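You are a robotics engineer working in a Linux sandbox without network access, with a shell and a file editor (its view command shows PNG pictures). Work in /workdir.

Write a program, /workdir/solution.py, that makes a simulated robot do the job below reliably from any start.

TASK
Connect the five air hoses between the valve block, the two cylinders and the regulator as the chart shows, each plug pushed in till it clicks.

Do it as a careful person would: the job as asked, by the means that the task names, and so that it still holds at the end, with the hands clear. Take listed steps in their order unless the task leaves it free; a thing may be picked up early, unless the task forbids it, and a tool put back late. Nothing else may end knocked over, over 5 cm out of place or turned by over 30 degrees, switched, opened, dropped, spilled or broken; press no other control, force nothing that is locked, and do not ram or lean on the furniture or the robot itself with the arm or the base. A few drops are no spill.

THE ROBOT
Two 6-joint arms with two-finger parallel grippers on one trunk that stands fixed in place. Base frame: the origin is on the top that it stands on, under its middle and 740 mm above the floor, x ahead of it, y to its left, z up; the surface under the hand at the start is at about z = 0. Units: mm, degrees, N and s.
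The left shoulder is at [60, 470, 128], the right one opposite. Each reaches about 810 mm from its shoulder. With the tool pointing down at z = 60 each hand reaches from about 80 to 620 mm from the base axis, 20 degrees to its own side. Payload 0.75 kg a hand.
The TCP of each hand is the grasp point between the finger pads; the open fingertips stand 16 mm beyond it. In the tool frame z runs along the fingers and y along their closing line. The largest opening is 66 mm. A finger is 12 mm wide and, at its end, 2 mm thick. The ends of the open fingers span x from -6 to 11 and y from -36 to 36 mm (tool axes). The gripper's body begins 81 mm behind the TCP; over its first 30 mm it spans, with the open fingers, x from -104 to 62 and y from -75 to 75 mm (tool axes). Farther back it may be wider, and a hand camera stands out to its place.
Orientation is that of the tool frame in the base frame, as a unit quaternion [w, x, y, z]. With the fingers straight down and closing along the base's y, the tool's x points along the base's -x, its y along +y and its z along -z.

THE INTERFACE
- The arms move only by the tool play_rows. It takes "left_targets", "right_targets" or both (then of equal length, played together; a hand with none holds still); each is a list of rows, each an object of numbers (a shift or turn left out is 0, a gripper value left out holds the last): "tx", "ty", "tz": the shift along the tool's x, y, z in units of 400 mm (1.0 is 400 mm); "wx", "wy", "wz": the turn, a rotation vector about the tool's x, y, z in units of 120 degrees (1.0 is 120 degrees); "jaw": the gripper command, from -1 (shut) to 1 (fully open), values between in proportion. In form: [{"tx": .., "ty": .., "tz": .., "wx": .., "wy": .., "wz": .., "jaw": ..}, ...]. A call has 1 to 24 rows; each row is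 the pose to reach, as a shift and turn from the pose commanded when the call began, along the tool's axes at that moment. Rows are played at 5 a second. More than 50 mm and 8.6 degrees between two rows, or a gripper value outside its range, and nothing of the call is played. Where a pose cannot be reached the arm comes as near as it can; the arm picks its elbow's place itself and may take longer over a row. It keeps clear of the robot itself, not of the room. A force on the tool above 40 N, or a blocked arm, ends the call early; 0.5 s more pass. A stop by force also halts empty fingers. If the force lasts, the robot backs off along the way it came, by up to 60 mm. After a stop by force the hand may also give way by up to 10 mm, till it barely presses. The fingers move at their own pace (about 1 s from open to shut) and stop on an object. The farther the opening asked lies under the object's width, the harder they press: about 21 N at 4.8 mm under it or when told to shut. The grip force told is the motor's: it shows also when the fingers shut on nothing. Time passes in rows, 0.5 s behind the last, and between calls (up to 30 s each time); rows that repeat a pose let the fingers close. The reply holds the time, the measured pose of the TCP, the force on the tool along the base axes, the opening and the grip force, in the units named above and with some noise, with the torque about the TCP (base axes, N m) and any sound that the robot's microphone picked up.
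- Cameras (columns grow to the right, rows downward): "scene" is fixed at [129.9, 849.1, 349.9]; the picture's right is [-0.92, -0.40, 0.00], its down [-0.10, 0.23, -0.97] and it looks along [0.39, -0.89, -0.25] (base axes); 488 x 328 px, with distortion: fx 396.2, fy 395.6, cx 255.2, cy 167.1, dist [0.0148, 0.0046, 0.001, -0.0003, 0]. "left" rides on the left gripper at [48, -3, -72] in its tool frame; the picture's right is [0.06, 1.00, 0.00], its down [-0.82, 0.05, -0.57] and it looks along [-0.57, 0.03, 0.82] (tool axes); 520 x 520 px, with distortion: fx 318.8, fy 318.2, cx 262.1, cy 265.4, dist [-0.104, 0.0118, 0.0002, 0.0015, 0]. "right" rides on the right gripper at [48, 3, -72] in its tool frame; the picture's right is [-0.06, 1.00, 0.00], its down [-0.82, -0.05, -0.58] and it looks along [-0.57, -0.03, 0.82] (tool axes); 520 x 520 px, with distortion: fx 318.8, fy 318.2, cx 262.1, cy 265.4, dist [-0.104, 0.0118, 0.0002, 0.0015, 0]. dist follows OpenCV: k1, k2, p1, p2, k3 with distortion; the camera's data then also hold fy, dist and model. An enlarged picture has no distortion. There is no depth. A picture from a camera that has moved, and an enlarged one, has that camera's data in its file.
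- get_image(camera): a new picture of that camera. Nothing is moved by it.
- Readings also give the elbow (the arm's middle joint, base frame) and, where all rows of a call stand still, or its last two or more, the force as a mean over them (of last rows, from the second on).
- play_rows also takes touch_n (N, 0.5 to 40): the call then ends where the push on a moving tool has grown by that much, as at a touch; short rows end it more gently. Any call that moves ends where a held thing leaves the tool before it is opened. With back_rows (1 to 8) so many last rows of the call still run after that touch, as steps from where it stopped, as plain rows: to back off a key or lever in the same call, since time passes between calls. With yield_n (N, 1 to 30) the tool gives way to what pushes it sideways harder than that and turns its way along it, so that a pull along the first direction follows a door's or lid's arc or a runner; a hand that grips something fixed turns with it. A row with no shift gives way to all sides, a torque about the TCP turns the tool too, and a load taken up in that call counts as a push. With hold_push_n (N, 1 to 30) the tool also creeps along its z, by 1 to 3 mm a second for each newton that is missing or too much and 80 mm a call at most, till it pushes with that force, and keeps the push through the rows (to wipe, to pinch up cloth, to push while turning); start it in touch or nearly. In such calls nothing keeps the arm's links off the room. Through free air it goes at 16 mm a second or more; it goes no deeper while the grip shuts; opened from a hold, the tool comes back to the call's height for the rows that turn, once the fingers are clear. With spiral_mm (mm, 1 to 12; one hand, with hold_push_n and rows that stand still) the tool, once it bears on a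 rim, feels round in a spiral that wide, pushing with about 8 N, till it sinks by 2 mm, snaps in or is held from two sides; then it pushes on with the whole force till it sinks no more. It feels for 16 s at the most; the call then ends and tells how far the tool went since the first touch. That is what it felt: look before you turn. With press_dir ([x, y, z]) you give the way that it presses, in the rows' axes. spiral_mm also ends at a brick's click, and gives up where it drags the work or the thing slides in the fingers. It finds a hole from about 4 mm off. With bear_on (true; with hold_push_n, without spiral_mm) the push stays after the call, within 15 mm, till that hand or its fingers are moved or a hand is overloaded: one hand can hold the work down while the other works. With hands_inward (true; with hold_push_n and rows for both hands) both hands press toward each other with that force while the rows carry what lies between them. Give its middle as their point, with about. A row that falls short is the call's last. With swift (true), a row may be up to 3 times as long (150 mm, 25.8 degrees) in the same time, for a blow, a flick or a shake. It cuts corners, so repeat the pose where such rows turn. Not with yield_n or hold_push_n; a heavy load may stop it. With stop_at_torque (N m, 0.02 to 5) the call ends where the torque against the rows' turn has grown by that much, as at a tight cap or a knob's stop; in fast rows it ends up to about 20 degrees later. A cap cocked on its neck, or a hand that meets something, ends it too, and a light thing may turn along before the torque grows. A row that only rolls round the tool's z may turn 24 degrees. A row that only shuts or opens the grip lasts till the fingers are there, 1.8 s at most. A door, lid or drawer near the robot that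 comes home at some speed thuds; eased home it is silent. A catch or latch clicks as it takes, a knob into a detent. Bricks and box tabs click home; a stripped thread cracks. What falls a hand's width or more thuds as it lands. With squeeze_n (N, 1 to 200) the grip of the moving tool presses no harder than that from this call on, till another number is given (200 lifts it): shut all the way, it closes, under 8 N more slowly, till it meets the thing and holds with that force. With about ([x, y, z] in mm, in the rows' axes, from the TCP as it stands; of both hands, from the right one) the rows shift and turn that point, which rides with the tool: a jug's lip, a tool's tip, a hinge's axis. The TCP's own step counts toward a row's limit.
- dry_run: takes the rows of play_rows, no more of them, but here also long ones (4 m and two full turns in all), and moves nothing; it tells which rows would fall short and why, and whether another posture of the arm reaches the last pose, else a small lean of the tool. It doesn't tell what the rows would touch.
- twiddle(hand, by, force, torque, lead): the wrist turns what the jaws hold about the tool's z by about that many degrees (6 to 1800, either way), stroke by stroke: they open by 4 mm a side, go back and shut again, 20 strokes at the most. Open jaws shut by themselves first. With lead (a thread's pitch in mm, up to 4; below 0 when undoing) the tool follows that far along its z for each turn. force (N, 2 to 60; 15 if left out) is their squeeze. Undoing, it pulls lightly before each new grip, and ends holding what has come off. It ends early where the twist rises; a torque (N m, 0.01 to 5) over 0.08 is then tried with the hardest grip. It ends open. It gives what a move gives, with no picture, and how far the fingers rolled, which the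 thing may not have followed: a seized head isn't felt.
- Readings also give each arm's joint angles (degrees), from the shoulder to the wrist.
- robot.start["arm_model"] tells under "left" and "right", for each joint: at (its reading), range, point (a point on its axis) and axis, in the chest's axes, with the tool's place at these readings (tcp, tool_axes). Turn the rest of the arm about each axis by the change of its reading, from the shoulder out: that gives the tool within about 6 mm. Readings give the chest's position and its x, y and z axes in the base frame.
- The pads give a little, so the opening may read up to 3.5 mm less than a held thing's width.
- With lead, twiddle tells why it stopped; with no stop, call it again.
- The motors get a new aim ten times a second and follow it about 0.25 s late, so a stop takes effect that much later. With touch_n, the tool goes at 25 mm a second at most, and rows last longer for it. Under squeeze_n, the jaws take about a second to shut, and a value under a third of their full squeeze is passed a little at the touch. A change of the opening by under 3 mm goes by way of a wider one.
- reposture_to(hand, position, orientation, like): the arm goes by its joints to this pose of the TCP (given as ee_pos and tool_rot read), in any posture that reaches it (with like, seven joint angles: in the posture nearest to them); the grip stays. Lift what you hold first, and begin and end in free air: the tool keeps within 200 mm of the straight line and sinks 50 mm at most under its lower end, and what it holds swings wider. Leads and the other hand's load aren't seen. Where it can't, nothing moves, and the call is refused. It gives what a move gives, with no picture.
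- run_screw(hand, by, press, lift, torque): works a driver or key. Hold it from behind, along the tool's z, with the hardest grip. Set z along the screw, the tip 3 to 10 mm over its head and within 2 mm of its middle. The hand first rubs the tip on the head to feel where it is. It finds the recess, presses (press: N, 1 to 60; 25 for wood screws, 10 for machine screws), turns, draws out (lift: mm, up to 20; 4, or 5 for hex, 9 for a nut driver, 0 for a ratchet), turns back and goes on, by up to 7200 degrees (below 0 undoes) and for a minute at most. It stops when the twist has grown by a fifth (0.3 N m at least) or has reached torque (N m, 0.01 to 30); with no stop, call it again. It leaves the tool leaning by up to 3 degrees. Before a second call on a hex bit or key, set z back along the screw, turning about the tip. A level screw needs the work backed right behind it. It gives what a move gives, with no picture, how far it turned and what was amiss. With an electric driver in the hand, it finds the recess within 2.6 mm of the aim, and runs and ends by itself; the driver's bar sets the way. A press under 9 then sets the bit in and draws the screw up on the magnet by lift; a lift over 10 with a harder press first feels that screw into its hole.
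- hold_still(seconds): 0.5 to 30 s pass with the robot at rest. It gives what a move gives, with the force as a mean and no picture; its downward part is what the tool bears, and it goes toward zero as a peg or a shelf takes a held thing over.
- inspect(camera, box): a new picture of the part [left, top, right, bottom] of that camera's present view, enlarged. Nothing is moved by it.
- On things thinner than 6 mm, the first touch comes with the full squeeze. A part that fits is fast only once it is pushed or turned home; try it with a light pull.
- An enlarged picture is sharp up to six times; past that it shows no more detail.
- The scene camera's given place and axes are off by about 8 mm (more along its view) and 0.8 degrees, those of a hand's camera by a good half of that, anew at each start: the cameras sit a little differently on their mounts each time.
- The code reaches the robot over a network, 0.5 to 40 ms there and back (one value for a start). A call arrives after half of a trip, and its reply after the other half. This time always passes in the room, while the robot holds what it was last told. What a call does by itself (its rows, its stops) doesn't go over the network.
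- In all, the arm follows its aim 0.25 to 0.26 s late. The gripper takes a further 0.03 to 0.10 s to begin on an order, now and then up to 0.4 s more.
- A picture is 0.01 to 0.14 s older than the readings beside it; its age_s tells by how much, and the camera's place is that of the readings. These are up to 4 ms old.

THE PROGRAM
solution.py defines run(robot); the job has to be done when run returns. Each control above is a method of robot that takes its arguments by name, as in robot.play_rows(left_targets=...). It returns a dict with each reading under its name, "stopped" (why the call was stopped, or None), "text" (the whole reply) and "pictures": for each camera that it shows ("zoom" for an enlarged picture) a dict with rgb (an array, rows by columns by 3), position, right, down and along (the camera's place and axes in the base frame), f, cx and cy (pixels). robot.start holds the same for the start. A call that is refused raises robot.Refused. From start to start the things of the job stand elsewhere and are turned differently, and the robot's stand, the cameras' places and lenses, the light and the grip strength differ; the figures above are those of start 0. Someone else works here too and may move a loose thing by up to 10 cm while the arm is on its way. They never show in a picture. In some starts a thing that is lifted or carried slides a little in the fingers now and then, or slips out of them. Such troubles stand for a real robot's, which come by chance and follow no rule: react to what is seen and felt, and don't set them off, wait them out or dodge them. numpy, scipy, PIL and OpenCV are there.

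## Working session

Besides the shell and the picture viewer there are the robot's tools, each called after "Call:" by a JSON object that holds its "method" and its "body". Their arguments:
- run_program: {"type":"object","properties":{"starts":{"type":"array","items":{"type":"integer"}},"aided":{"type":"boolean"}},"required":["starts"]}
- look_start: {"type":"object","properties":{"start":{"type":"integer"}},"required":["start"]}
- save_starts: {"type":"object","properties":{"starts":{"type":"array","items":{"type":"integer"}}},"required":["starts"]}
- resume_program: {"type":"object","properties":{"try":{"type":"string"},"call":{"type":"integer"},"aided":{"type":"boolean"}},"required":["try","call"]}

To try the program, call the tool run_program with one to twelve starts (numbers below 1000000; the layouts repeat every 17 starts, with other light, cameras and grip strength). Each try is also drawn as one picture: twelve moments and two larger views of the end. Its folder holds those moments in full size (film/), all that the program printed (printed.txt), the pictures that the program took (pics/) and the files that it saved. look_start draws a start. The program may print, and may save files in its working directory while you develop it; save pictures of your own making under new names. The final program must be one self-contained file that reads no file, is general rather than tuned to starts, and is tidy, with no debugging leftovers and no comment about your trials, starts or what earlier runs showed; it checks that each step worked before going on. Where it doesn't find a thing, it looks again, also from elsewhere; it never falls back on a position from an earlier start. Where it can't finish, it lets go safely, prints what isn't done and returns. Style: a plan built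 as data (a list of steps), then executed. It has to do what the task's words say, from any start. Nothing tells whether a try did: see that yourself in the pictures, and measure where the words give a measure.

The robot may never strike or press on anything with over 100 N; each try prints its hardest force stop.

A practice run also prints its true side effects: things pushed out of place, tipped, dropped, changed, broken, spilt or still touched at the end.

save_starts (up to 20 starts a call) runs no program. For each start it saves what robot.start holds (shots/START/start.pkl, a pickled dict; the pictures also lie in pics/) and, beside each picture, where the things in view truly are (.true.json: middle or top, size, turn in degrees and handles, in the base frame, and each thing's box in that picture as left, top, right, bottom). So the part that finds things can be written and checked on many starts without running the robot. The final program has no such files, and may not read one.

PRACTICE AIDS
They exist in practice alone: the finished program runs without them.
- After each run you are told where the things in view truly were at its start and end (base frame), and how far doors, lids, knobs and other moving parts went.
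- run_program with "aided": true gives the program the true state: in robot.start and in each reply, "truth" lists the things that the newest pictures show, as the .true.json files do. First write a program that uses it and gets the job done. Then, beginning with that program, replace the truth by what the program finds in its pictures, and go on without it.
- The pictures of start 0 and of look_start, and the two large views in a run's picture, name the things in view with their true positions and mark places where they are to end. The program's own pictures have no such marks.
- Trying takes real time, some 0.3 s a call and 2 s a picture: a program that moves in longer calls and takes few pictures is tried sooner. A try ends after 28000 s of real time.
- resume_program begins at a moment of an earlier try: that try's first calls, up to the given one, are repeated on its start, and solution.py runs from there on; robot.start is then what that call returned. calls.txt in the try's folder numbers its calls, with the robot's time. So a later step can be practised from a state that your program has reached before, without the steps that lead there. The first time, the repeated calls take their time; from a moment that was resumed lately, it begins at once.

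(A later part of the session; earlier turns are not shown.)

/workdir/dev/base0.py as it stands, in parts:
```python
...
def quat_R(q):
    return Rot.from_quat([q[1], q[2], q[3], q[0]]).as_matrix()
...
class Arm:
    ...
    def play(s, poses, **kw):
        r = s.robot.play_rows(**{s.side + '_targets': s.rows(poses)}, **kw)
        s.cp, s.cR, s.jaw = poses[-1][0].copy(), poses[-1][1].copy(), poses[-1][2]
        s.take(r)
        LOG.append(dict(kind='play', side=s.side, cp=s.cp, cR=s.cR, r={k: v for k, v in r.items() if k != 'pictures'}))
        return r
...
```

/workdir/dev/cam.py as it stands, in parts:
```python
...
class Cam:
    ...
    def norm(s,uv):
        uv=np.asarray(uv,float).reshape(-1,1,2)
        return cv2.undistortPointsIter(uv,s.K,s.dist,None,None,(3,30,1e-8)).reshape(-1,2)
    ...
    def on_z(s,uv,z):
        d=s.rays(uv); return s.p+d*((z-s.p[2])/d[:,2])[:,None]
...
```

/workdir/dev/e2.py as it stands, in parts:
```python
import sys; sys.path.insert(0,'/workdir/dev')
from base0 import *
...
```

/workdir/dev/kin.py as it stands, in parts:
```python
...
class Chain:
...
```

View /workdir/v/m.png

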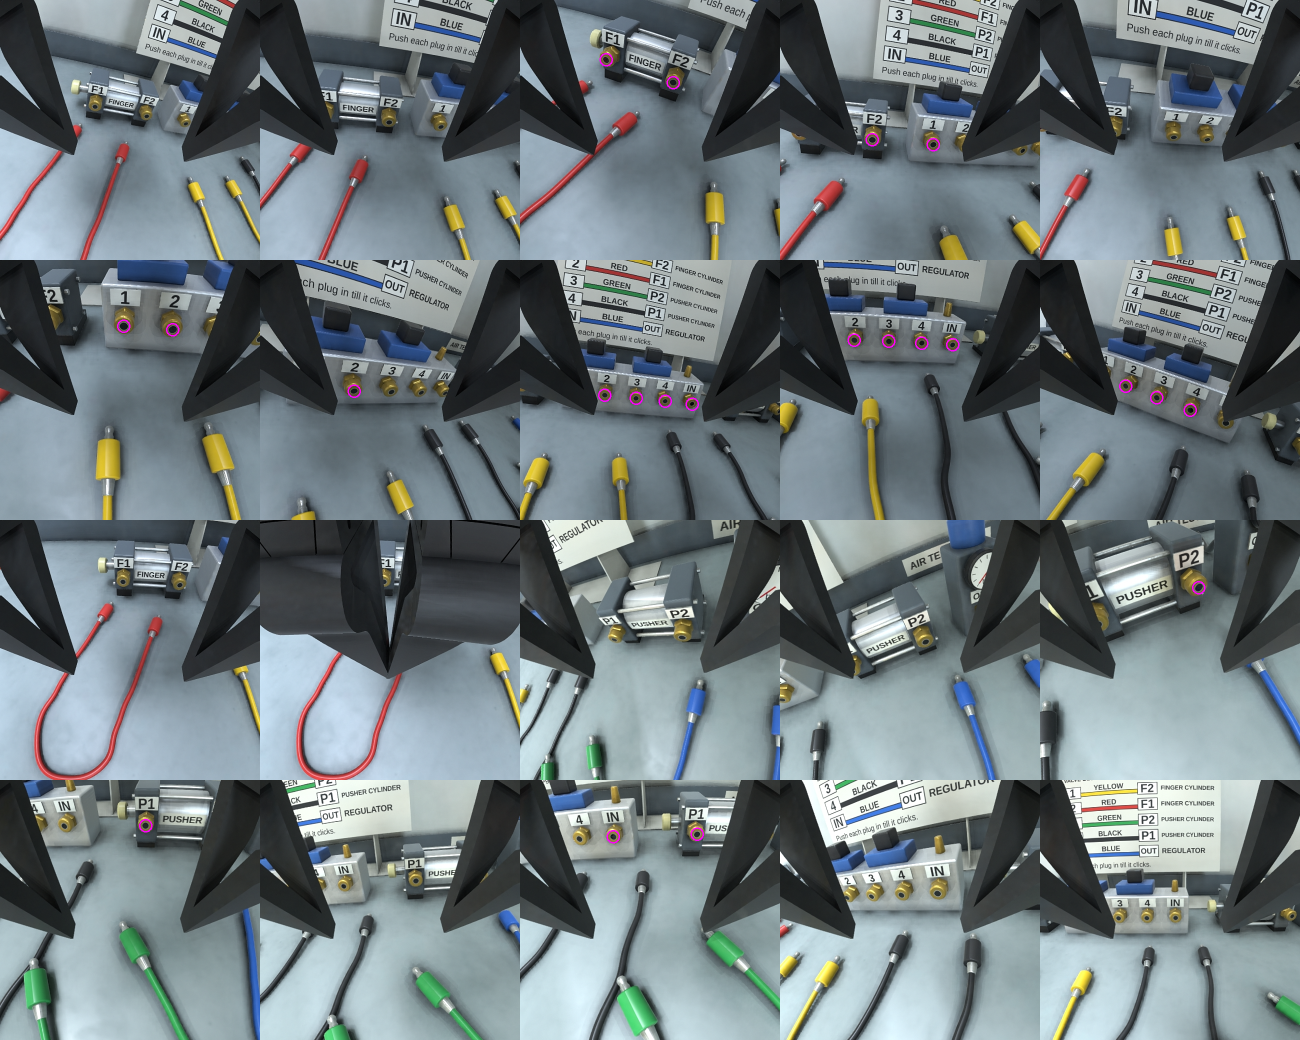

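```bash
cd /workdir; cat > /tmp/t.py <<'EOF'
import sys; sys.path.insert(0,'/workdir/dev')
from base0 import *; from cam import *
rows=[]
for run,idx,uv in [(1,0,None),(1,45,None),(0,50,None),(2,5,None),(2,48,None)]:
    L=[e for e in pickle.load(open(f'/workdir/runs/004_start{run}/log.pkl','rb')) if e['kind']=='pic']
    e=L[idx]; c=Cam(e['r']['pictures'][e['cam']])
    im=c.rgb.astype(np.float32); R,G,B=im[...,0],im[...,1],im[...,2]
    y=((R+G)/2-B)/(im.sum(2)/3+15)
    br=((y>0.45)&(G>0.55*R)&(G<1.05*R)&(R<170)).astype(np.float32)
    b=cv2.blur(br,(21,21)); b[:270]=0; v,u=np.unravel_index(b.argmax(),b.shape)
    sl=np.s_[max(0,v-25):v+25,max(0,u-25):u+25]
    g=lambda a:np.repeat(np.clip(a,0,255).astype(np.uint8)[...,None],3,2)
    row=[c.rgb[sl],g(R[sl]*1.5),g(y[sl]*200)]
    rows.append(np.vstack([cv2.resize(np.rot90(r,2),(250,250),interpolation=cv2.INTER_NEAREST) for r in row]))
cv2.imwrite('/workdir/v/m.png',np.hstack(rows)[:,:,::-1])
EOF
python3 /tmp/t.py
```

```text
(no output)
```

View /workdir/v/m.png

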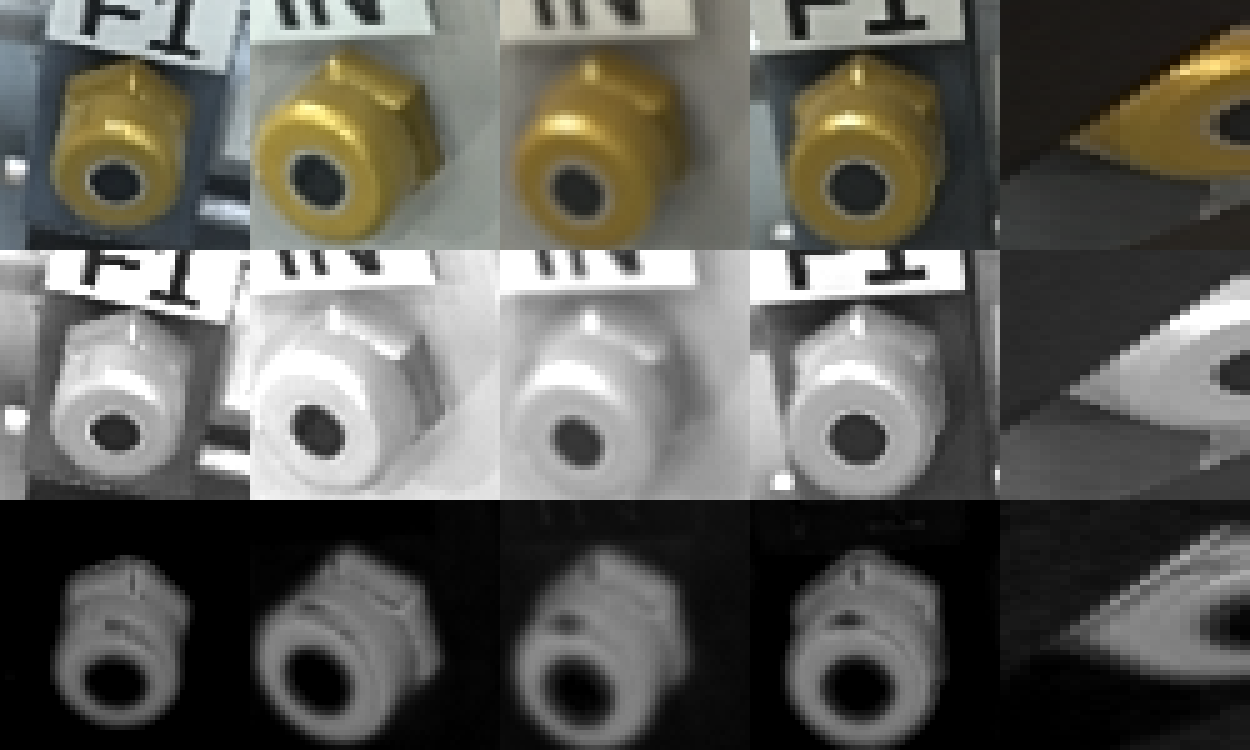

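```bash
cd /workdir; cat >> dev/cam.py <<'EOF'

def brassness(rgb):
    im=rgb.astype(np.float32); R,G,B=im[...,0],im[...,1],im[...,2]
    return ((R+G)/2-B)/(im.sum(2)/3+15)*((G>0.55*R)&(G<1.05*R))
def holes(rgb):
    R=rgb[...,0].astype(np.float32); y=brassness(rgb)
    out=[]
    for thr in (50,65,85,110):
        n,lab,st,cen=cv2.connectedComponentsWithStats((R<thr).astype(np.uint8),connectivity=4)
        for i in range(1,n):
            x,yy,w,h,a=st[i]
            if a<8 or a>12000 or a<0.55*w*h or max(w,h)>3*min(w,h): continue
            if any(np.hypot(*(cen[i]-o[0]))<o[1][0]/2+1 for o in out): continue
            k=int(max(3,0.6*max(w,h)))
            if x-k<0 or yy-k<0 or x+w+k>R.shape[1] or yy+h+k>R.shape[0]: continue
            sl=np.s_[yy-k:yy+h+k,x-k:x+w+k]
            m=lab[sl]==i
            vs,us=np.nonzero(m); c=np.array([us.mean(),vs.mean()]); cov=np.cov(np.c_[us,vs].T)+np.eye(2)/12
            gv,gu=np.indices(m.shape); d=np.dstack([gu,gv])-c
            r=np.sqrt(np.einsum('...i,ij,...j',d,np.linalg.inv(cov),d))/2
            ring=(r>1.45)&(r<1.9)
            if ring.sum()<5 or (y[sl][ring]>0.35).mean()<0.85: continue
            if np.median(y[sl][r<0.6])>0.35: continue
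            if (m!=(r<1)).sum()>0.12*a+3: continue
            lo=np.median(R[sl][r<0.6]); hi=np.median(R[sl][ring])
            if hi<1.5*lo: continue
            wgt=np.clip((lo+(hi-lo)*0.75-R[sl])/((hi-lo)*0.5),0,1)*(r<1.5)
            ww=wgt.ravel(); P=np.c_[gu.ravel(),gv.ravel()]
            c=ww@P/ww.sum(); cov=np.cov(P.T,aweights=ww,bias=True)
            ev=np.sqrt(np.linalg.eigvalsh(cov))*4
            out.append((c+[x-k,yy-k],ev[::-1],cov))
    return out
def sleeves(rgb):
    im=rgb.astype(np.float32); R,G,B=im[...,0],im[...,1],im[...,2]
    return {'red':(R>1.9*G)&(R>60),'yellow':(R>1.9*B)&(G>1.7*B)&(R>130),'green':(G>1.45*R)&(G>1.25*B)&(G>50),'blue':(B>1.9*R)&(B>1.35*G)&(B>70)}
EOF
cat > /tmp/t.py <<'EOF'
import sys; sys.path.insert(0,'/workdir/dev')
from base0 import *; from cam import *
for run in [1]:
  L=pickle.load(open(f'/workdir/runs/004_start{run}/log.pkl','rb'))
  for e in L:
    if e['kind']=='pic' and not e['tag']:
        c=Cam(e['r']['pictures'][e['cam']]); H=holes(c.rgb)
        o=[]
        for h,ev,_ in H:
            n=c.norm(h)[0]; 
            z=8*c.K[0,0]/ev[0]
            o.append((c.p+c.R@np.r_[n,1]*z).round().astype(int).tolist())
        print(e['cam'][0],c.p.round(),sorted(o,key=lambda v:-v[1]))
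EOF
python3 /tmp/t.py | awk 'NR%2==0'
```

```text
l [328. 262. 125.] [[505, 314, 46]]
l [340. 260. 192.] [[508, 226, 43], [510, 144, 41]]
l [304. 230. 145.] [[498, 312, 49], [508, 225, 44], [504, 147, 46]]
l [368. 216. 171.] [[506, 224, 46], [510, 143, 43], [513, 90, 41]]
l [327. 213. 144.] [[501, 224, 48], [507, 145, 45], [516, -17, 40]]
l [277. 176. 148.] [[495, 308, 50], [504, 225, 46], [510, 145, 43]]
l [266. 178. 139.] [[506, 145, 44], [509, 94, 43], [514, 41, 41], [513, -10, 41], [514, -62, 41]]
l [359. 136. 128.] [[505, 145, 46], [503, 97, 47]]
l [368. 145. 148.] [[504, 95, 45], [512, 40, 39], [512, -12, 39]]
l [376.  78. 130.] [[505, 144, 46], [503, 94, 47]]
l [274.  76. 161.] [[506, 94, 46], [507, 44, 45], [516, -9, 41], [515, -60, 41]]
l [378.  77. 125.] [[503, 46, 46], [506, -5, 44]]
l [353.  58. 155.] [[505, 46, 45], [505, -3, 45], [512, -58, 40]]
l [314.  -4. 150.] [[504, 93, 47], [505, 44, 46], [508, -5, 45]]
l [300. -19. 187.] [[497, 91, 50], [506, 46, 44], [506, -5, 44], [512, -55, 40]]
r [ 352. -346.  157.] [[507, -271, 50], [510, -354, 47]]
r [ 305. -301.  142.] [[513, -170, 48], [511, -271, 47]]
r [ 372. -262.  184.] [[511, -270, 45]]
r [ 330. -223.  139.] [[497, -173, 55], [509, -270, 46]]
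r [ 290. -178.  184.] [[514, -48, 45], [509, -167, 45], [522, -274, 34]]
r [ 296. -180.  136.] [[502, -59, 52], [516, -170, 44]]
r [ 381. -127.  203.] [[506, -53, 51], [510, -168, 42]]
r [ 309. -151.  178.] [[500, 35, 56], [506, -8, 51], [511, -54, 47], [510, -170, 45]]
r [ 288. -115.  130.] [[497, -10, 53], [501, -57, 51], [501, -168, 48]]
r [380. -94. 200.] [[511, -1, 47], [514, -50, 42], [508, -168, 45]]
r [287. -72. 152.] [[502, -5, 50], [505, -54, 48]]
r [256. -46. 166.] [[504, 47, 48], [510, -1, 44], [515, -52, 40], [529, -290, 28]]
r [352. -37. 196.] [[513, 51, 43], [509, -1, 45], [508, -52, 45]]
r [379. -32. 122.] [[506, 92, 51], [507, 44, 50], [506, -5, 49]]
r [364. -25. 194.] [[517, 104, 41], [510, 48, 46], [506, -53, 48]]
```

```bash
cd /workdir; cat > dev/feat.py <<'EOF'
import sys; sys.path.insert(0,'/workdir/dev')
from base0 import *; from cam import *; from kin import *
from scipy.cluster.hierarchy import fclusterdata
D={}
for run in [0,1,2]:
  L=pickle.load(open(f'/workdir/runs/004_start{run}/log.pkl','rb'))
  st=L[0]['r']; V=[]
  plugs=[t for t in st['truth'] if 'plug' in t['name']]
  PL=np.array([t['centre'] for t in plugs]); AX=np.array([[np.cos(np.radians(t['yaw']+90)),np.sin(np.radians(t['yaw']+90)),0] for t in plugs])
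  PL[:,2]=8.5
  allp=[]; prev=None
  for e in L:
    if e['kind']=='play': prev=e
    if e['kind']=='pic' and not e['tag']:
        s=e['cam']; c=Cam(e['r']['pictures'][s]); H=holes(c.rgb)
        v=dict(side=s,cp=c.p,cR=c.R,q=np.radians(np.array(e['r'][s+'_joint angles']))[Chain.J],p=np.array(e['r'][s+'_ee_pos']),R=quat_R(e['r'][s+'_tool_rot']),holes=[],plugs=[],cmd=(prev['cp'],prev['cR']),F=e['r'][s+'_force'],M=e['r'][s+'_moment'])
        for h,ev,cov in H:
            n=c.norm(h)[0]; X=c.p+c.R@np.r_[n,1]*8*c.K[0,0]/ev[0]
            v['holes'].append([n,X,ev]); allp.append(X)
        for col,m in sleeves(c.rgb).items():
            nn,lab,stt,cen=cv2.connectedComponentsWithStats(m.astype(np.uint8))
            for i in range(1,nn):
                x,y,w,h,a=stt[i]
                if a<150 or x<2 or y<2 or x+w>518 or y+h>518: continue
                pts=np.argwhere(lab==i)[:,::-1]; hull=cv2.convexHull(pts)
                if a<0.97*cv2.contourArea(hull): continue
                n=c.norm(cen[i])[0]; X=c.on_z(cen[i],8.5)[0]
                d=np.linalg.norm(PL-X,axis=1)+1000*np.array([col not in t['name'] for t in plugs]); k=d.argmin()
                if d[k]>40: continue
                (cx,cy),(a1,a2),_=cv2.minAreaRect((c.norm(hull[:,0])*1000).astype(np.float32))
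                if max(a1,a2)>2.1*min(a1,a2): continue
                # not next to a finger
                ring=(cv2.dilate((lab==i).astype(np.uint8),np.ones((11,11)))>0)&(cv2.dilate((lab==i).astype(np.uint8),np.ones((7,7)))==0)
                if (c.rgb[ring].max(1)<50).mean()>0.05: continue
                v['plugs'].append([n,k])
        V.append(v)
  allp=np.array(allp); lab=fclusterdata(allp[:,1:2],12,'distance',method='single')
  cen=np.array([np.median(allp[lab==k],0) for k in np.unique(lab)]); cnt=np.array([(lab==k).sum() for k in np.unique(lab)])
  o=np.argsort(-cen[:,1]); cen=cen[o]; cnt=cnt[o]
  print(run,np.c_[cen,cnt].round().astype(int).tolist(), sum(len(v['plugs']) for v in V))
  for v in V:
    for h in v['holes']: h.append(np.abs(cen[:,1]-h[1][1]).argmin())
  D[run]=dict(V=V,ports=cen,PL=PL,AX=AX,start={k:v for k,v in st.items() if k!='pictures'})
pickle.dump(D,open('/workdir/dev/feat.pkl','wb'))
EOF
python3 dev/feat.py
cat > dev/ba1.py <<'EOF'
import sys; sys.path.insert(0,'/workdir/dev')
from base0 import *; from kin import *
from scipy.optimize import least_squares
from scipy.sparse import lil_matrix
np.set_printoptions(suppress=True,linewidth=200)
D=pickle.load(open('/workdir/dev/feat.pkl','rb'))
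for run,d in D.items():
    V=d['V']; n=len(V); NP=len(d['ports'])
    def res(x):
        P=x[:3*NP].reshape(-1,3); off=x[3*NP]; E=x[3*NP+1:].reshape(-1,6); r=[]
        for v,e in zip(V,E):
            R=rv(e[3:]/57.3)@v['cR']; p=v['cp']+e[:3]
            for h in v['holes']:
                X=R.T@(P[h[3]]-p); r+=list((X[:2]/X[2]-h[0])*318/0.3)
            for nn,k in v['plugs']:
                X=R.T@(d['PL'][k]+off*d['AX'][k]-p); r+=list((X[:2]/X[2]-nn)*X[2]/0.6)
            r+=list(e[:3]/15)+list(e[3:]/5)
        return np.array(r)
    x0=np.r_[d['ports'].ravel(),0,np.zeros(6*n)]
    S=lil_matrix((len(res(x0)),len(x0))); i=0
    for j,v in enumerate(V):
        m=2*len(v['holes'])+2*len(v['plugs'])+6
        S[i:i+m,:3*NP+1]=1; S[i:i+m,3*NP+1+6*j:3*NP+7+6*j]=1; i+=m
    from scipy.optimize._numdiff import approx_derivative, group_columns
    g=group_columns(S)
    so=least_squares(res,x0,jac=lambda x:approx_derivative(res,x,sparsity=(S,g),method='2-point').toarray(),loss='soft_l1',max_nfev=40)
    P=so.x[:3*NP].reshape(-1,3); E=so.x[3*NP+1:].reshape(-1,6)
    print(run,'off',so.x[3*NP].round(1),'rms',np.sqrt(np.mean(so.fun**2)).round(2)); print(P.round(1).tolist()); print(np.linalg.norm(np.diff(P,axis=0),axis=1).round(1))
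    d['P']=P; d['E']=E
    cov=np.linalg.inv(so.jac.T@so.jac); sd=np.sqrt(np.diag(cov))[3*NP+1:].reshape(-1,6)
    for v,e,s in list(zip(V,E,sd)):
        if s[3:].max()<0.75 and run==1:
            dp=v['cp']+e[:3]+rv(e[3:]/57.3)@(v['p']-v['cp'])-v['p']
            print(v['side'][0],np.degrees(v['q']).round().astype(int),'cam',e[:3].round(1),'rot',e[3:].round(1),'tcp',dp.round(1))
pickle.dump(D,open('/workdir/dev/feat2.pkl','wb'))
EOF
python3 dev/ba1.py
```

```text
Traceback (most recent call last):
  File "/workdir/dev/feat.py", line 16, in <module>
    v=dict(side=s,cp=c.p,cR=c.R,q=np.radians(np.array(e['r'][s+'_joint angles']))[Chain.J],p=np.array(e['r'][s+'_ee_pos']),R=quat_R(e['r'][s+'_tool_rot']),holes=[],plugs=[],cmd=(prev['cp'],prev['cR']),F=e['r'][s+'_force'],M=e['r'][s+'_moment'])
                                                      ~~~~~~^^^^^^^^^^^^^^^^^^^
KeyError: 'left_joint angles'
Traceback (most recent call last):
  File "/workdir/dev/ba1.py", line 6, in <module>
    D=pickle.load(open('/workdir/dev/feat.pkl','rb'))
                  ~~~~^^^^^^^^^^^^^^^^^^^^^^^^^^^^^^
FileNotFoundError: [Errno 2] No such file or directory: '/workdir/dev/feat.pkl'
```

```bash
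cd /workdir; python3 - <<'EOF'
import pickle
L=pickle.load(open('/workdir/runs/004_start1/log.pkl','rb'))
e=[e for e in L if e['kind']=='pic'][3]
print(e['r'].keys(), e['r']['text'])
print(e['r']['truth'][:3])
EOF
sed -i "s/e\['r'\]\[s+/prev['r'][s+/g" dev/feat.py; python3 dev/feat.py; python3 dev/ba1.py
```

```text
dict_keys(['stopped', 'text', 'taken', 'truth', 'pictures']) taken
[{'name': 'red air hose', 'centre': [342.0, 340.0, 4.0], 'corners': [[271.0, 385.0, 3.0], [260.0, 331.0, 3.0], [429.0, 268.0, 8.0], [455.0, 348.0, 8.0]], 'top_z': 8.0}, {'name': 'red hose plug', 'centre': [477.0, 341.0, 9.0], 'size': [17.0, 17.0, 49.0], 'yaw': -108.0, 'tilt': 90, 'foot_top_z': [0.0, 17.0]}, {'name': 'red hose plug', 'centre': [451.0, 261.0, 9.0], 'size': [17.0, 17.0, 49.0], 'yaw': -108.0, 'tilt': 90, 'foot_top_z': [0.0, 17.0]}]
0 [[506, 318, 42, 7], [511, 230, 39, 14], [509, 151, 39, 16], [509, 102, 43, 19], [511, 54, 42, 22], [514, 5, 43, 26], [517, -43, 49, 29], [517, -160, 53, 19], [516, -262, 51, 14], [545, -305, 5, 1], [514, -345, 54, 5]] 10
1 [[504, 315, 47, 8], [506, 225, 46, 14], [506, 145, 45, 15], [504, 94, 46, 20], [506, 45, 46, 24], [508, -5, 45, 25], [508, -54, 45, 27], [509, -169, 45, 15], [509, -270, 46, 11], [529, -290, 28, 1], [510, -355, 46, 4]] 9
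2 [[504, 249, 41, 12], [504, 164, 47, 17], [503, 84, 41, 21], [501, 35, 47, 26], [499, -17, 49, 25], [498, -64, 50, 24], [497, -112, 49, 20], [493, -225, 52, 18], [493, -323, 52, 9], [491, -407, 51, 3]] 8
0 off 0.9 rms 3.72
[[508.2, 318.3, 43.1], [509.3, 229.6, 43.4], [508.8, 150.8, 44.4], [508.0, 101.9, 45.4], [508.4, 52.9, 45.9], [509.9, 3.8, 46.0], [511.4, -46.5, 46.2], [513.9, -164.2, 47.4], [516.0, -265.4, 48.8], [544.0, -306.9, 8.3], [511.4, -353.7, 53.3]]
[ 88.7  78.8  48.9  49.1  49.1  50.3 117.8 101.2  64.4  72.7]
1 off -1.7 rms 0.08
[[506.5, 315.0, 45.5], [506.3, 224.9, 45.8], [506.3, 145.1, 45.8], [506.4, 95.4, 45.8], [506.6, 45.6, 45.7], [507.0, -4.2, 45.6], [507.2, -54.2, 45.5], [507.7, -169.3, 45.2], [507.6, -269.7, 45.4], [531.5, -290.5, 33.6], [507.3, -355.1, 45.7]]
[ 90.   79.8  49.7  49.8  49.9  49.9 115.2 100.4  33.8  70.1]
2 off -7.2 rms 1.35
[[506.6, 256.6, 40.6], [502.0, 166.3, 44.9], [500.7, 87.5, 46.8], [500.2, 37.7, 47.5], [499.7, -12.2, 48.2], [498.8, -62.3, 49.2], [497.8, -112.1, 50.1], [496.0, -225.8, 51.7], [494.6, -324.6, 52.8], [491.1, -406.9, 54.8]]
[ 90.5  78.9  49.8  49.9  50.1  49.9 113.7  98.8  82.3]/workdir/dev/ba1.py:30: RuntimeWarning: invalid value encountered in sqrt
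  cov=np.linalg.inv(so.jac.T@so.jac); sd=np.sqrt(np.diag(cov))[3*NP+1:].reshape(-1,6)
```

```bash
cd /workdir; python3 - <<'EOF'
import re
s=open('dev/feat.py').read()
s=s.replace("if a<0.97*cv2.contourArea(hull): continue","if a<0.93*cv2.contourArea(hull): continue")
s=s.replace("nn,lab,stt,cen=cv2.connectedComponentsWithStats(m.astype(np.uint8))","nn,lab,stt,cen=cv2.connectedComponentsWithStats(cv2.morphologyEx(m.astype(np.uint8),cv2.MORPH_CLOSE,np.ones((3,3))))")
s=s.replace("(c.rgb[ring].max(1)<50).mean()>0.05","(c.rgb[ring].max(1)<40).mean()>0.1")
s=s.replace("v['plugs'].append([n,k])","v['plugs'].append([n,k]); cv2.drawContours(im,[hull],0,(255,0,255),2)")
s=s.replace("        for h,ev,cov in H:","        im=c.rgb.copy(); ims.append(im)\n        for h,ev,cov in H:")
s=s.replace("D={}","D={}; ims=[]")
s+="""
ims=[cv2.resize(np.rot90(im,2),(260,260),interpolation=cv2.INTER_AREA) for im in ims[::12]]
cv2.imwrite('/workdir/v/m.png',np.vstack([np.hstack(ims[i:i+5]) for i in range(0,15,5)])[:,:,::-1])
"""
open('dev/feat.py','w').write(s)
s=open('dev/cam.py').read()
i=s.index("    return {'red'")
s=s[:i]+"    return {'red':(R>1.6*G)&(R>60),'yellow':(R>1.45*B)&(G>1.3*B)&(R>110)&(G>0.65*R),'green':(G>1.35*R)&(G>1.2*B)&(G>40),'blue':(B>1.65*R)&(B>1.25*G)&(B>60)}\n"
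open('dev/cam.py','w').write(s)
EOF
python3 dev/feat.py | sed 's/\[\[.*\]\]//'
```

```text
0  65
1  52
2  44
```

View /workdir/v/m.png

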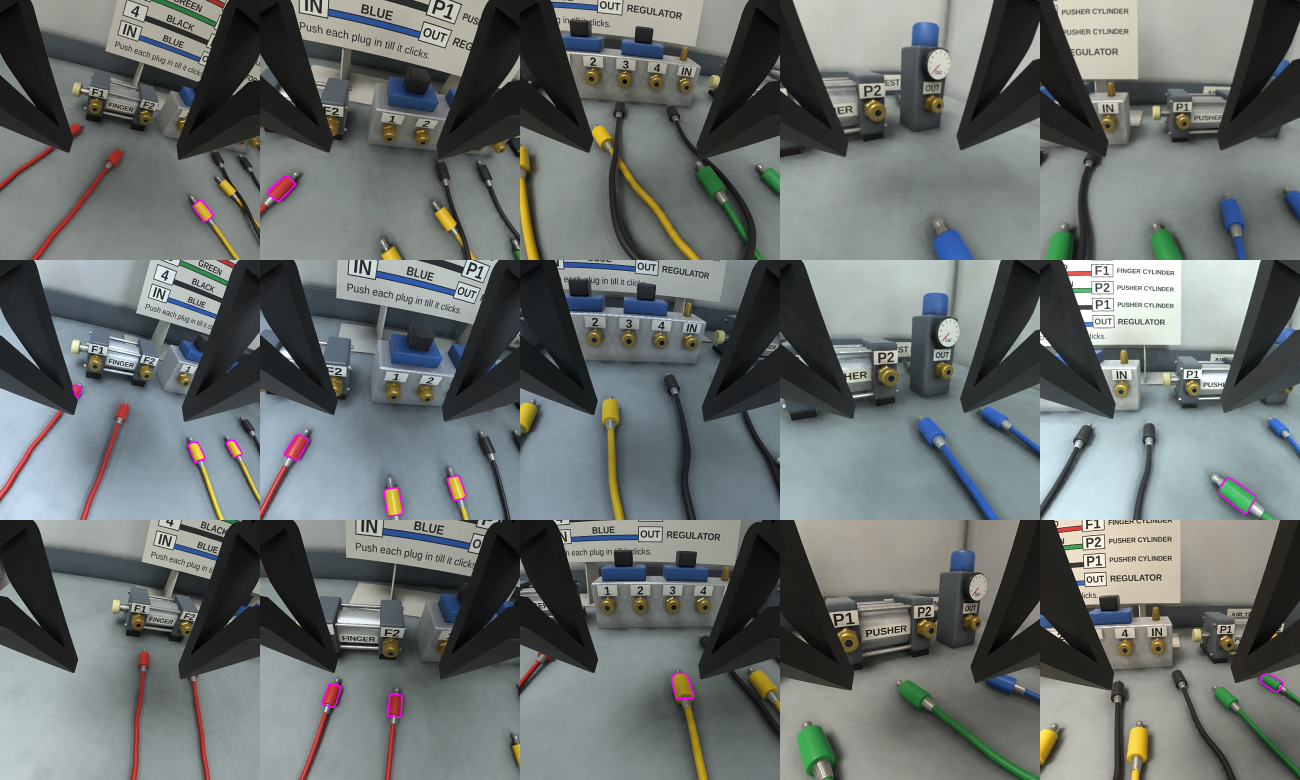

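```bash
cd /workdir; python3 - <<'EOF'
s=open('dev/feat.py').read()
s=s.replace("a<0.93*cv2.contourArea(hull)","a<0.8*cv2.contourArea(hull)")
s=s.replace("n=c.norm(cen[i])[0]; X=","mm=cv2.moments(c.norm(hull[:,0]).astype(np.float32)); n=np.array([mm['m10'],mm['m01']])/mm['m00']; X=")
open('dev/feat.py','w').write(s)
EOF
python3 dev/feat.py | sed 's/\[\[.*\]\]//'
cat > dev/ba2.py <<'EOF'
import sys; sys.path.insert(0,'/workdir/dev')
from base0 import *; from kin import *
from scipy.optimize import least_squares
from scipy.optimize._numdiff import approx_derivative, group_columns
from scipy.sparse import lil_matrix
np.set_printoptions(suppress=True,linewidth=200)
D=pickle.load(open('/workdir/dev/feat.pkl','rb'))
S0=np.array([270,180,100,50,0,-50,-100,-215,-315,-400.])
for run,d in D.items():
    V=d['V']; n=len(V)
    good=[i for i,p in enumerate(d['ports']) if p[2]>35]
    for v in V: v['holes']=[h[:3]+[good.index(h[3])] for h in v['holes'] if h[3] in good]
    d['ports']=d['ports'][good]
    def ports(x):
        a=np.radians(x[3]); return np.r_[x[:3]]+np.outer(S0,[-np.sin(a),np.cos(a),0])+x[5:35].reshape(10,3)
    def res(x):
        P=ports(x); off=x[4]; E=x[35:].reshape(-1,6); r=list(x[5:35]/1.0)
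        for v,e in zip(V,E):
            R=rv(e[3:]/57.3)@v['cR']; p=v['cp']+e[:3]
            for h in v['holes']:
                X=R.T@(P[h[3]]-p); r+=list((X[:2]/X[2]-h[0])*318/0.3)
            for nn,k in v['plugs']:
                X=R.T@(d['PL'][k]+off*d['AX'][k]-p); r+=list((X[:2]/X[2]-nn)*X[2]/0.8)
            r+=list(e[:3]/15)+list(e[3:]/5)
        return np.array(r)
    x0=np.r_[d['ports'][4],0,0,np.zeros(30+6*n)]
    S=lil_matrix((len(res(x0)),len(x0))); i=30; S[:,:35]=1
    for j,v in enumerate(V):
        m=2*len(v['holes'])+2*len(v['plugs'])+6
        S[i:i+m,35+6*j:41+6*j]=1; i+=m
    g=group_columns(S)
    so=least_squares(res,x0,jac=lambda x:approx_derivative(res,x,sparsity=(S,g),method='2-point').toarray(),loss='soft_l1',max_nfev=60)
    P=ports(so.x); E=so.x[35:].reshape(-1,6)
    print(run,so.x[:5].round(2),'rms',np.sqrt(np.mean(so.fun**2)).round(2)); print(so.x[5:35].reshape(10,3).T.round(1))
    d['P']=P; d['E']=E; d['off']=so.x[4]
    cov=np.linalg.inv(so.jac.T@so.jac); sd=np.sqrt(np.diag(cov))[35:].reshape(-1,6)
    for v,e,s in list(zip(V,E,sd)):
        if s[3:].max()<0.6 and run==0:
            dp=v['cp']+e[:3]+rv(e[3:]/57.3)@(v['p']-v['cp'])-v['p']
            print(v['side'][0],np.degrees(v['q']).round().astype(int),'rot',e[3:].round(1),'tcp',dp.round(1),'tool',(v['R'].T@e[3:]).round(1),(v['R'].T@dp).round(1))
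pickle.dump(D,open('/workdir/dev/feat2.pkl','wb'))
EOF
python3 dev/ba2.py
```

```text
0  78
1  88
2  80
0 [509.1   46.03  46.78  -0.31  -0.47] rms 1.52
[[-0.   0.3 -0.1 -0.6 -0.9 -0.3  0.2  0.6  0.8 -0.8]
 [-1.5 -1.  -0.6 -0.2  0.2  0.7  0.5 -0.3 -1.1 -2. ]
 [-4.8 -4.  -2.7 -1.7 -0.5  0.4  1.3  3.9  5.4  7.1]]
1 [507.24  44.85  44.81  -0.02  -2.46] rms 0.43
[[ 0.4  0.  -0.1 -0.3 -0.3 -0.1 -0.   0.3  0.1  0. ]
 [ 0.6  0.  -0.2 -0.2 -0.2 -0.1 -0.1 -0.   0.2  0.2]
 [-0.1  0.1  0.1  0.1  0.1 -0.  -0.1 -0.3 -0.   0.1]]
2 [500.78  -5.74  45.11   0.02  -9.3 ] rms 1.36
[[-0.1 -0.3 -0.3  0.   0.3  0.4  0.5  0.3 -0.  -0.7]
 [ 1.   1.5  1.7  1.5  1.1  0.7  0.1 -0.8 -1.8 -1.9]
 [-1.3 -0.8 -0.4 -0.4 -0.4 -0.2 -0.1  0.2  0.5  0.9]]
```

```bash
cd /workdir; python3 - <<'EOF'
s=open('dev/ba2.py').read()
a=s.index("    so=least_squares"); b=s.index("    P=ports(so.x)")
s=s[:a]+"""    x=x0.copy()
    for it in range(25):
        r=res(x); J=approx_derivative(res,x,sparsity=(S,g),method='2-point').toarray()
        sc=max(1.5,30*0.6**it); w=1/(1+(r/sc)**2); w[:30]=1
        H=J.T@(J*w[:,None]); x-=np.linalg.solve(H,J.T@(w*r))
    class so: pass
    so.x=x; so.fun=res(x); so.jac=J*np.sqrt(w)[:,None]; print('outliers',(np.abs(so.fun)>4).sum(),len(r))
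"""+s[b:]
s=s.replace("s[3:].max()<0.6","s[3:].max()<0.8")
open('dev/ba2.py','w').write(s)
EOF
python3 dev/ba2.py
```

```text
outliers 1 888
0 [508.04  44.84  44.1    0.03  -1.61] rms 0.37
[[ 0.   0.3  0.1 -0.1 -0.2 -0.2 -0.2  0.1  0.1  0.2]
 [ 0.2  0.2 -0.  -0.1 -0.1 -0.   0.   0.1 -0.1 -0.3]
 [ 0.1 -0.2 -0.2 -0.2 -0.1  0.   0.1  0.1  0.2  0.2]]
l [ 25 -12 121  12  53  14] rot [-1.4 -1.7  1.8] tcp [-0.6 -2.9  2.5] tool [ 0.9 -2.2 -1.5] [-0.2 -3.5 -1.7]
l [ 43   5 113 -12  53  47] rot [-2.1 -1.1  0.9] tcp [-2.6 -6.   2.8] tool [ 1.8 -1.1 -1.3] [ 1.6 -6.1 -3.3]
l [ 51   1 120  -8  27  39] rot [-2.6 -0.7  1.3] tcp [-5.3 -6.7  4.9] tool [ 1.5 -1.8 -1.8] [ 0.7 -9.1 -3.7]
l [ 65  22  98 -40  56 106] rot [-2.3 -0.5  0.7] tcp [-5.2 -9.8  0.6] tool [ 1.6  0.2 -1.9] [ 6.6 -7.8 -4.2]
l [60 32 66 -4 60 74] rot [-2.3 -0.7  1.5] tcp [-3.9 -7.   4.6] tool [ 2.1 -0.7 -1.7] [ 4.7 -7.3 -3.1]
r [ 18 -19 135  14  42  -2] rot [1.1 2.5 0. ] tcp [ 3.  -2.9 -7.1] tool [-1.4  2.1  1. ] [ 0.3 -4.9  6.6]
r [ 28   0 121  13  48   1] rot [ 0.8  3.  -0.1] tcp [ 2.4 -4.9 -5.5] tool [-1.6  2.4  0.9] [ 0.2 -6.4  4.3]
r [ 46  14 104   0  56  35] rot [-0.4  3.2 -0.4] tcp [ 2.5 -9.4 -5.7] tool [-0.2  3.1  0.6] [ -0.3 -10.    5.1]
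r [ 44  14 101   8  60  34] rot [ 0.   3.  -0.1] tcp [ 1.7 -7.4 -5.4] tool [-0.3  2.9  0.6] [-0.9 -8.3  4.2]
r [ 54   8 109 -19  44  61] rot [-1.2  2.6 -0.9] tcp [  7.5 -13.4  -9.2] tool [1.3 2.6 0.7] [ -2.5 -15.    9.4]
r [ 60  16  95 -17  45  79] rot [-1.2  1.6 -0.4] tcp [  6.9 -13.6 -12.7] tool [1.6 1.3 0.2] [ -4.7 -16.1  10.6]
r [ 69  21  86 -34  63  78] rot [-1.9  2.6 -1.3] tcp [ 10.5 -15.1  -8.6] tool [2.2 2.7 0.1] [ -3.3 -15.7  12.5]
r [ 68  23  94 -38  47  91] rot [-1.8  2.2 -1.5] tcp [ 13.4 -16.   -8.6] tool [2.5 2.  0.5] [ -7.4 -17.6  12.2]
r [54 34 57  8 78 45] rot [-0.4  2.4  1.1] tcp [ 3.2 -9.9 -8. ] tool [ 0.1  2.6 -0.5] [ -1.7 -11.8   5.4]
r [58 29 83  8 45 71] rot [-0.8  2.1  0. ] tcp [  4.4  -8.8 -10.1] tool [1.4 1.6 0.7] [ -7.  -10.4   6.5]
outliers 4 892
1 [507.16  44.83  44.92   0.    -2.41] rms 0.45
[[ 0.3  0.1 -0.  -0.3 -0.3 -0.1 -0.   0.3  0.  -0. ]
 [ 0.3 -0.  -0.2 -0.2 -0.2 -0.1 -0.1  0.   0.3  0.2]
 [ 0.1  0.1  0.1  0.1  0.1 -0.  -0.1 -0.3 -0.1  0.1]]
outliers 3 900
2 [504.42  -5.56  44.4   -0.01  -5.74] rms 1.24
[[-0.1 -0.2  0.3  0.1 -0.1 -0.1 -0.   0.1  0.  -0.1]
 [ 0.6  0.2  0.3  0.2  0.1  0.  -0.1 -0.5 -0.5 -0.4]
 [-0.6 -0.2 -0.4 -0.2  0.   0.2  0.2  0.3  0.3  0.4]]
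```

```bash
cd /workdir; cat > dev/ba3.py <<'EOF'
import sys; sys.path.insert(0,'/workdir/dev')
from base0 import *; from kin import *
np.set_printoptions(suppress=True,linewidth=200)
D=pickle.load(open('/workdir/dev/feat2.pkl','rb'))
S0=np.array([270,180,100,50,0,-50,-100,-215,-315,-400.])
def gn(res,x,its=14):
    for it in range(its):
        r=res(x); J=np.array([(res(x+1e-3*e)-r)/1e-3 for e in np.eye(len(x))]).T
        sc=max(3,60*0.5**it); w=1/(1+(r/sc)**2); w[:len(x)]=1
        x=x-np.linalg.solve(J.T@(J*w[:,None]),J.T@(w*r))
    return x,res(x)
mode=sys.argv[1]
for run,d in D.items():
    V=d['V']; C={s:Chain(d['start'],s) for s in ['left','right']}
    for v in V:
        p,R,J,P,A=C[v['side']].fk(v['q'],True); v['fp'],v['fR']=p,R; v['J']=J
        # gravity torque (Nm) per joint
        ms=[(1.4,(P[1]+P[2])/2,1),(1.2,(P[2]+P[4])/2,2),(0.5,P[4],3),(0.9,P[4]+(p-P[4])*0.45,5)]
        v['tau']=np.array([sum(A[j]@np.cross((c-P[j])/1000,[0,0,-9.81*m]) for m,c,k in ms if k>=j) for j in range(6)])
        v['dq']=np.degrees(C[v['side']].ik(*v['cmd'],v['q'])-v['q'])
        v['ft']=J[:3].T@np.array(v['F'])/1000+J[3:].T@np.array(v['M'])
    N=30
    sig=np.r_[[2]*6,[4]*3,[0.5]*3,[0.5 if 'g' in mode else 1e-3]*6,[1 if 'b' in mode else 1e-3]*6,[4 if 'm' in mode else 1e-3]*3,[1 if 'm' in mode else 1e-3]*3]
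    sig=np.r_[100,100,100,10,10,sig,sig]
    def res(x):
        r=[(x-x0)/sig]; a=np.radians(x[3]); P=x[:3]+np.outer(S0,[-np.sin(a),np.cos(a),0])
        for v in V:
            m=x[5:5+N] if v['side']=='left' else x[5+N:]
            dq=np.radians(m[:6]+m[12:18]*v['tau']+m[18:24]*np.tanh(v['dq']/0.3))
            tw=v['J']@dq; Q=rv(tw[3:]); Rt=Q@v['R']; pt=v['p']+tw[:3]
            pc=pt+Q@(v['cp']-v['p'])+Rt@m[6:9]; R=rv(Rt@np.radians(m[9:12]))@Q@v['cR']
            B=rv(np.radians(m[27:30])); o=C[v['side']].pt[0]; pc=B@(pc-o)+o+m[24:27]; R=B@R
            if v['holes']:
                X=(P[[h[3] for h in v['holes']]]-pc)@R; r.append(((X[:,:2]/X[:,2:]-[h[0] for h in v['holes']])*X[:,2:]).ravel()/0.3)
            if v['plugs']:
                k=[h[1] for h in v['plugs']]; X=(d['PL'][k]+x[4]*d['AX'][k]-pc)@R; r.append(((X[:,:2]/X[:,2:]-[h[0] for h in v['plugs']])*X[:,2:]).ravel()/0.8)
        return np.concatenate(r)
    x0=np.r_[d['P'][4],0,0,np.zeros(2*N)]
    x,r=gn(res,x0.copy(),9)
    r=r[len(x):]*0.3
    print(run,x[:5].round(2),'median abs mm',np.median(np.abs(r)).round(2),'90%',np.percentile(np.abs(r),90).round(2),'max',np.abs(r).max().round(1))
    for m in (x[5:5+N],x[5+N:]): print('  dq',m[:6].round(2),'cam',m[6:12].round(1),*(['g',m[12:18].round(2)] if 'g' in mode else []),*(['b',m[18:24].round(2)] if 'b' in mode else []),*(['m',m[24:].round(1)] if 'm' in mode else []))
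EOF
(python3 dev/ba3.py o > /tmp/a; python3 dev/ba3.py g >>/tmp/a) & (python3 dev/ba3.py gb > /tmp/b; python3 dev/ba3.py gbm >> /tmp/b); wait; cat /tmp/a /tmp/b
```

```text
0 [508.    42.24  44.52  -0.45  -2.33] median abs mm 0.28 90% 0.85 max 2.4
  dq [ 0.69 -0.43  0.4   0.1  -1.84  1.25] cam [ 3.  -0.3  1.2  0.3 -1.  -0.3]
  dq [-1.55  0.45 -0.53  2.17  2.35 -0.72] cam [-1.3 -3.3  4.1 -0.2  0.3 -0.7]
1 [506.77  44.72  45.05  -0.03  -2.78] median abs mm 0.11 90% 0.3 max 2.5
  dq [-0.11 -0.27  0.21  0.48 -0.19 -0.61] cam [-0.2  0.   0.7 -0.2 -0.1 -0. ]
  dq [ 0.02  0.17 -0.17 -0.36  0.85 -0.64] cam [ 0.6 -0.3  1.3 -0.1 -0.2 -0.1]
2 [506.09  -4.26  44.21   0.28  -3.87] median abs mm 0.25 90% 1.07 max 8.4
  dq [ 0.91  1.39 -1.09 -5.54  3.38  4.8 ] cam [-2.6 -5.6 -6.6 -0.4  1.2 -0.7]
  dq [ 0.09 -0.11  0.13  0.89 -0.48 -0.28] cam [-8.2  0.5  8.2 -0.3 -0.1 -0.2]
0 [508.03  42.83  44.48  -0.4   -1.88] median abs mm 0.24 90% 0.77 max 2.0
  dq [ 0.64 -0.94  0.45 -0.03 -1.79  1.35] cam [ 2.7 -0.6  2.1  0.4 -0.9 -0.3] g [0.   0.02 0.03 0.7  0.05 0.  ]
  dq [-1.47  1.24 -1.23  2.2   2.67 -0.98] cam [-1.1 -4.6  4.1 -0.4  0.1 -0.5] g [ 0.   -0.04  0.03  0.21  0.13 -0.  ]
1 [507.    44.73  44.91  -0.03  -2.58] median abs mm 0.11 90% 0.27 max 2.5
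  dq [-0.12 -0.16  0.12  0.47 -0.15 -0.66] cam [-0.2  0.2  0.7 -0.1 -0.1 -0. ] g [ 0.   -0.01  0.    0.15  0.04  0.  ]
  dq [-0.    0.21 -0.26 -0.36  0.84 -0.64] cam [ 0.5 -0.3  1.5 -0.1 -0.1 -0.1] g [ 0.   -0.    0.01  0.02  0.12 -0.  ]
2 [505.62  -4.38  44.49   0.3   -4.14] median abs mm 0.23 90% 0.86 max 8.5
  dq [ 1.01  2.86 -1.83 -5.34  3.56  5.07] cam [-0.5 -3.7 -7.8 -0.3  0.5 -0.6] g [ 0.   -0.08  0.02 -0.91 -0.07 -0.  ]
  dq [ 0.11 -0.47  0.41  0.86 -0.57 -0.21] cam [-8.3  0.7  8.1 -0.3 -0.1 -0.2] g [ 0.    0.02 -0.01 -0.03 -0.17  0.  ]
0 [507.85  42.98  44.67  -0.4   -1.99] median abs mm 0.23 90% 0.76 max 1.9
  dq [ 0.62 -1.13  0.68  0.   -1.8   1.34] cam [ 2.9 -1.   2.5  0.4 -0.9 -0.2] g [0.   0.03 0.   0.91 0.24 0.  ] b [-0.    0.02  0.01  0.08  0.    0.1 ]
  dq [-1.46  1.13 -1.28  2.21  2.59 -1.07] cam [-0.9 -4.4  4.4 -0.3  0.1 -0.5] g [ 0.   -0.04  0.06  0.11  0.08 -0.  ] b [ 0.01 -0.    0.01  0.02 -0.01  0.05]
1 [507.06  44.72  44.86  -0.02  -2.55] median abs mm 0.1 90% 0.28 max 2.5
  dq [-0.12 -0.14  0.17  0.46 -0.14 -0.61] cam [-0.3  0.1  0.6 -0.1 -0.1 -0. ] g [ 0.   -0.01 -0.01  0.14  0.01  0.  ] b [-0.   -0.   -0.01 -0.01 -0.02 -0.04]
  dq [-0.01  0.21 -0.29 -0.35  0.82 -0.63] cam [ 0.5 -0.3  1.6 -0.1 -0.1 -0.1] g [ 0.   -0.    0.02 -0.03  0.11 -0.  ] b [ 0.   -0.   -0.   -0.01 -0.02 -0.  ]
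2 [505.91  -4.6   44.49   0.28  -3.78] median abs mm 0.2 90% 0.69 max 8.6
  dq [ 1.09  2.99 -1.92 -5.48  3.69  4.85] cam [-0.6 -3.  -7.1 -0.1  0.3 -0.7] g [ 0.   -0.09  0.01 -0.45 -0.06 -0.  ] b [ 0.11 -0.04  0.02  0.06  0.09 -0.11]
  dq [ 0.08 -0.37  0.44  0.85 -0.48 -0.24] cam [-8.3  0.7  7.9 -0.3 -0.1 -0.2] g [ 0.    0.02 -0.04  0.11 -0.12  0.  ] b [-0.01  0.   -0.02  0.03 -0.    0.03]
0 [509.04  44.8   43.64  -0.02  -0.74] median abs mm 0.1 90% 0.24 max 1.2
  dq [-0.32 -0.15 -0.24  0.05 -1.66  1.43] cam [ 1.5 -2.8 -0.1  0.1 -0.6 -0.1] g [ 0.    0.    0.01 -0.05 -0.14  0.  ] b [-0.02  0.01  0.    0.01 -0.02 -0.02] m [-4.9  1.8 -0.  -0.1  0.4 -0.4]
  dq [-0.5   0.52  0.04  2.2   2.2  -1.08] cam [ 0.5 -4.1  5.  -0.2  0.1 -0.3] g [ 0.   -0.   -0.01  0.06  0.03 -0.  ] b [ 0.01 -0.01  0.    0.02  0.   -0.01] m [10.6 -1.7  2.2  0.3  0.  -0.2]
1 [507.58  44.73  45.12   0.04  -1.95] median abs mm 0.09 90% 0.25 max 2.4
  dq [-0.27 -0.34  0.31  0.44 -0.09 -0.63] cam [-0.4  0.3  0.1 -0.1 -0.1 -0. ] g [ 0.    0.   -0.02  0.11 -0.05 -0.  ] b [-0.   -0.   -0.01  0.   -0.02 -0.02] m [ 0.2 -1.1 -2.6 -0.  -0.2 -0.1]
  dq [ 0.14  0.16 -0.17 -0.33  0.8  -0.61] cam [ 0.8 -0.1  1.8 -0.1 -0.2 -0.1] g [ 0.   -0.    0.01 -0.06  0.14 -0.  ] b [ 0.   -0.   -0.01 -0.02 -0.02  0.01] m [ 1.4 -0.5 -0.1 -0.1 -0.1 -0.1]
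2 [507.62  -5.22  44.73   0.06  -2.09] median abs mm 0.09 90% 0.23 max 8.7
  dq [ 1.1   0.79 -0.41 -5.39  3.32  5.33] cam [ 2.1 -0.8 -4.1  0.1 -0.  -0.6] g [ 0.   -0.04  0.06 -0.02  0.01  0.  ] b [-0.   -0.01 -0.01 -0.05 -0.02 -0.02] m [10.9 -2.9 -1.   0.6 -0.5 -0.5]
  dq [-0.21  0.05  0.    0.86 -0.4  -0.3 ] cam [-8.9  1.4  7.4 -0.3 -0.  -0.1] g [ 0.    0.01 -0.03  0.   -0.06  0.  ] b [-0.    0.   -0.01  0.01 -0.    0.  ] m [-1.7 -0.  -0.6  0.1 -0.   0. ]
```

```bash
cd /workdir; cat > /tmp/t.py <<'EOF'
import sys; sys.path.insert(0,'/workdir/dev')
from base0 import *; from cam import *
rows=[]
for run,side in [(1,'left'),(2,'right'),(0,'right')]:
    L=pickle.load(open(f'/workdir/runs/004_start{run}/log.pkl','rb'))
    row=[]
    for i,e in enumerate(L):
        if e['kind']=='pic' and e['tag'] and e['cam']==side:
            print(run,side,L[i-1]['r'][side+'_grip_width'],end='; ')
            im=e['r']['pictures'][side]['rgb']; im=(255*(im/255.)**0.6).astype(np.uint8)
            row.append(np.rot90(im[170:300,120:410],2))
    rows.append(np.vstack(row))
cv2.imwrite('/workdir/v/m.png',cv2.resize(np.hstack(rows)[:,:,::-1],None,fx=1.8,fy=1.8,interpolation=cv2.INTER_CUBIC))
EOF
python3 /tmp/t.py
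```

```text
1 left 65.9; 1 left 33.4; 1 left 16.1; 1 left 0.0; 2 right 66.3; 2 right 33.0; 2 right 16.8; 2 right 0.0; 0 right 65.9; 0 right 33.2; 0 right 17.0; 0 right 0.0; 
```

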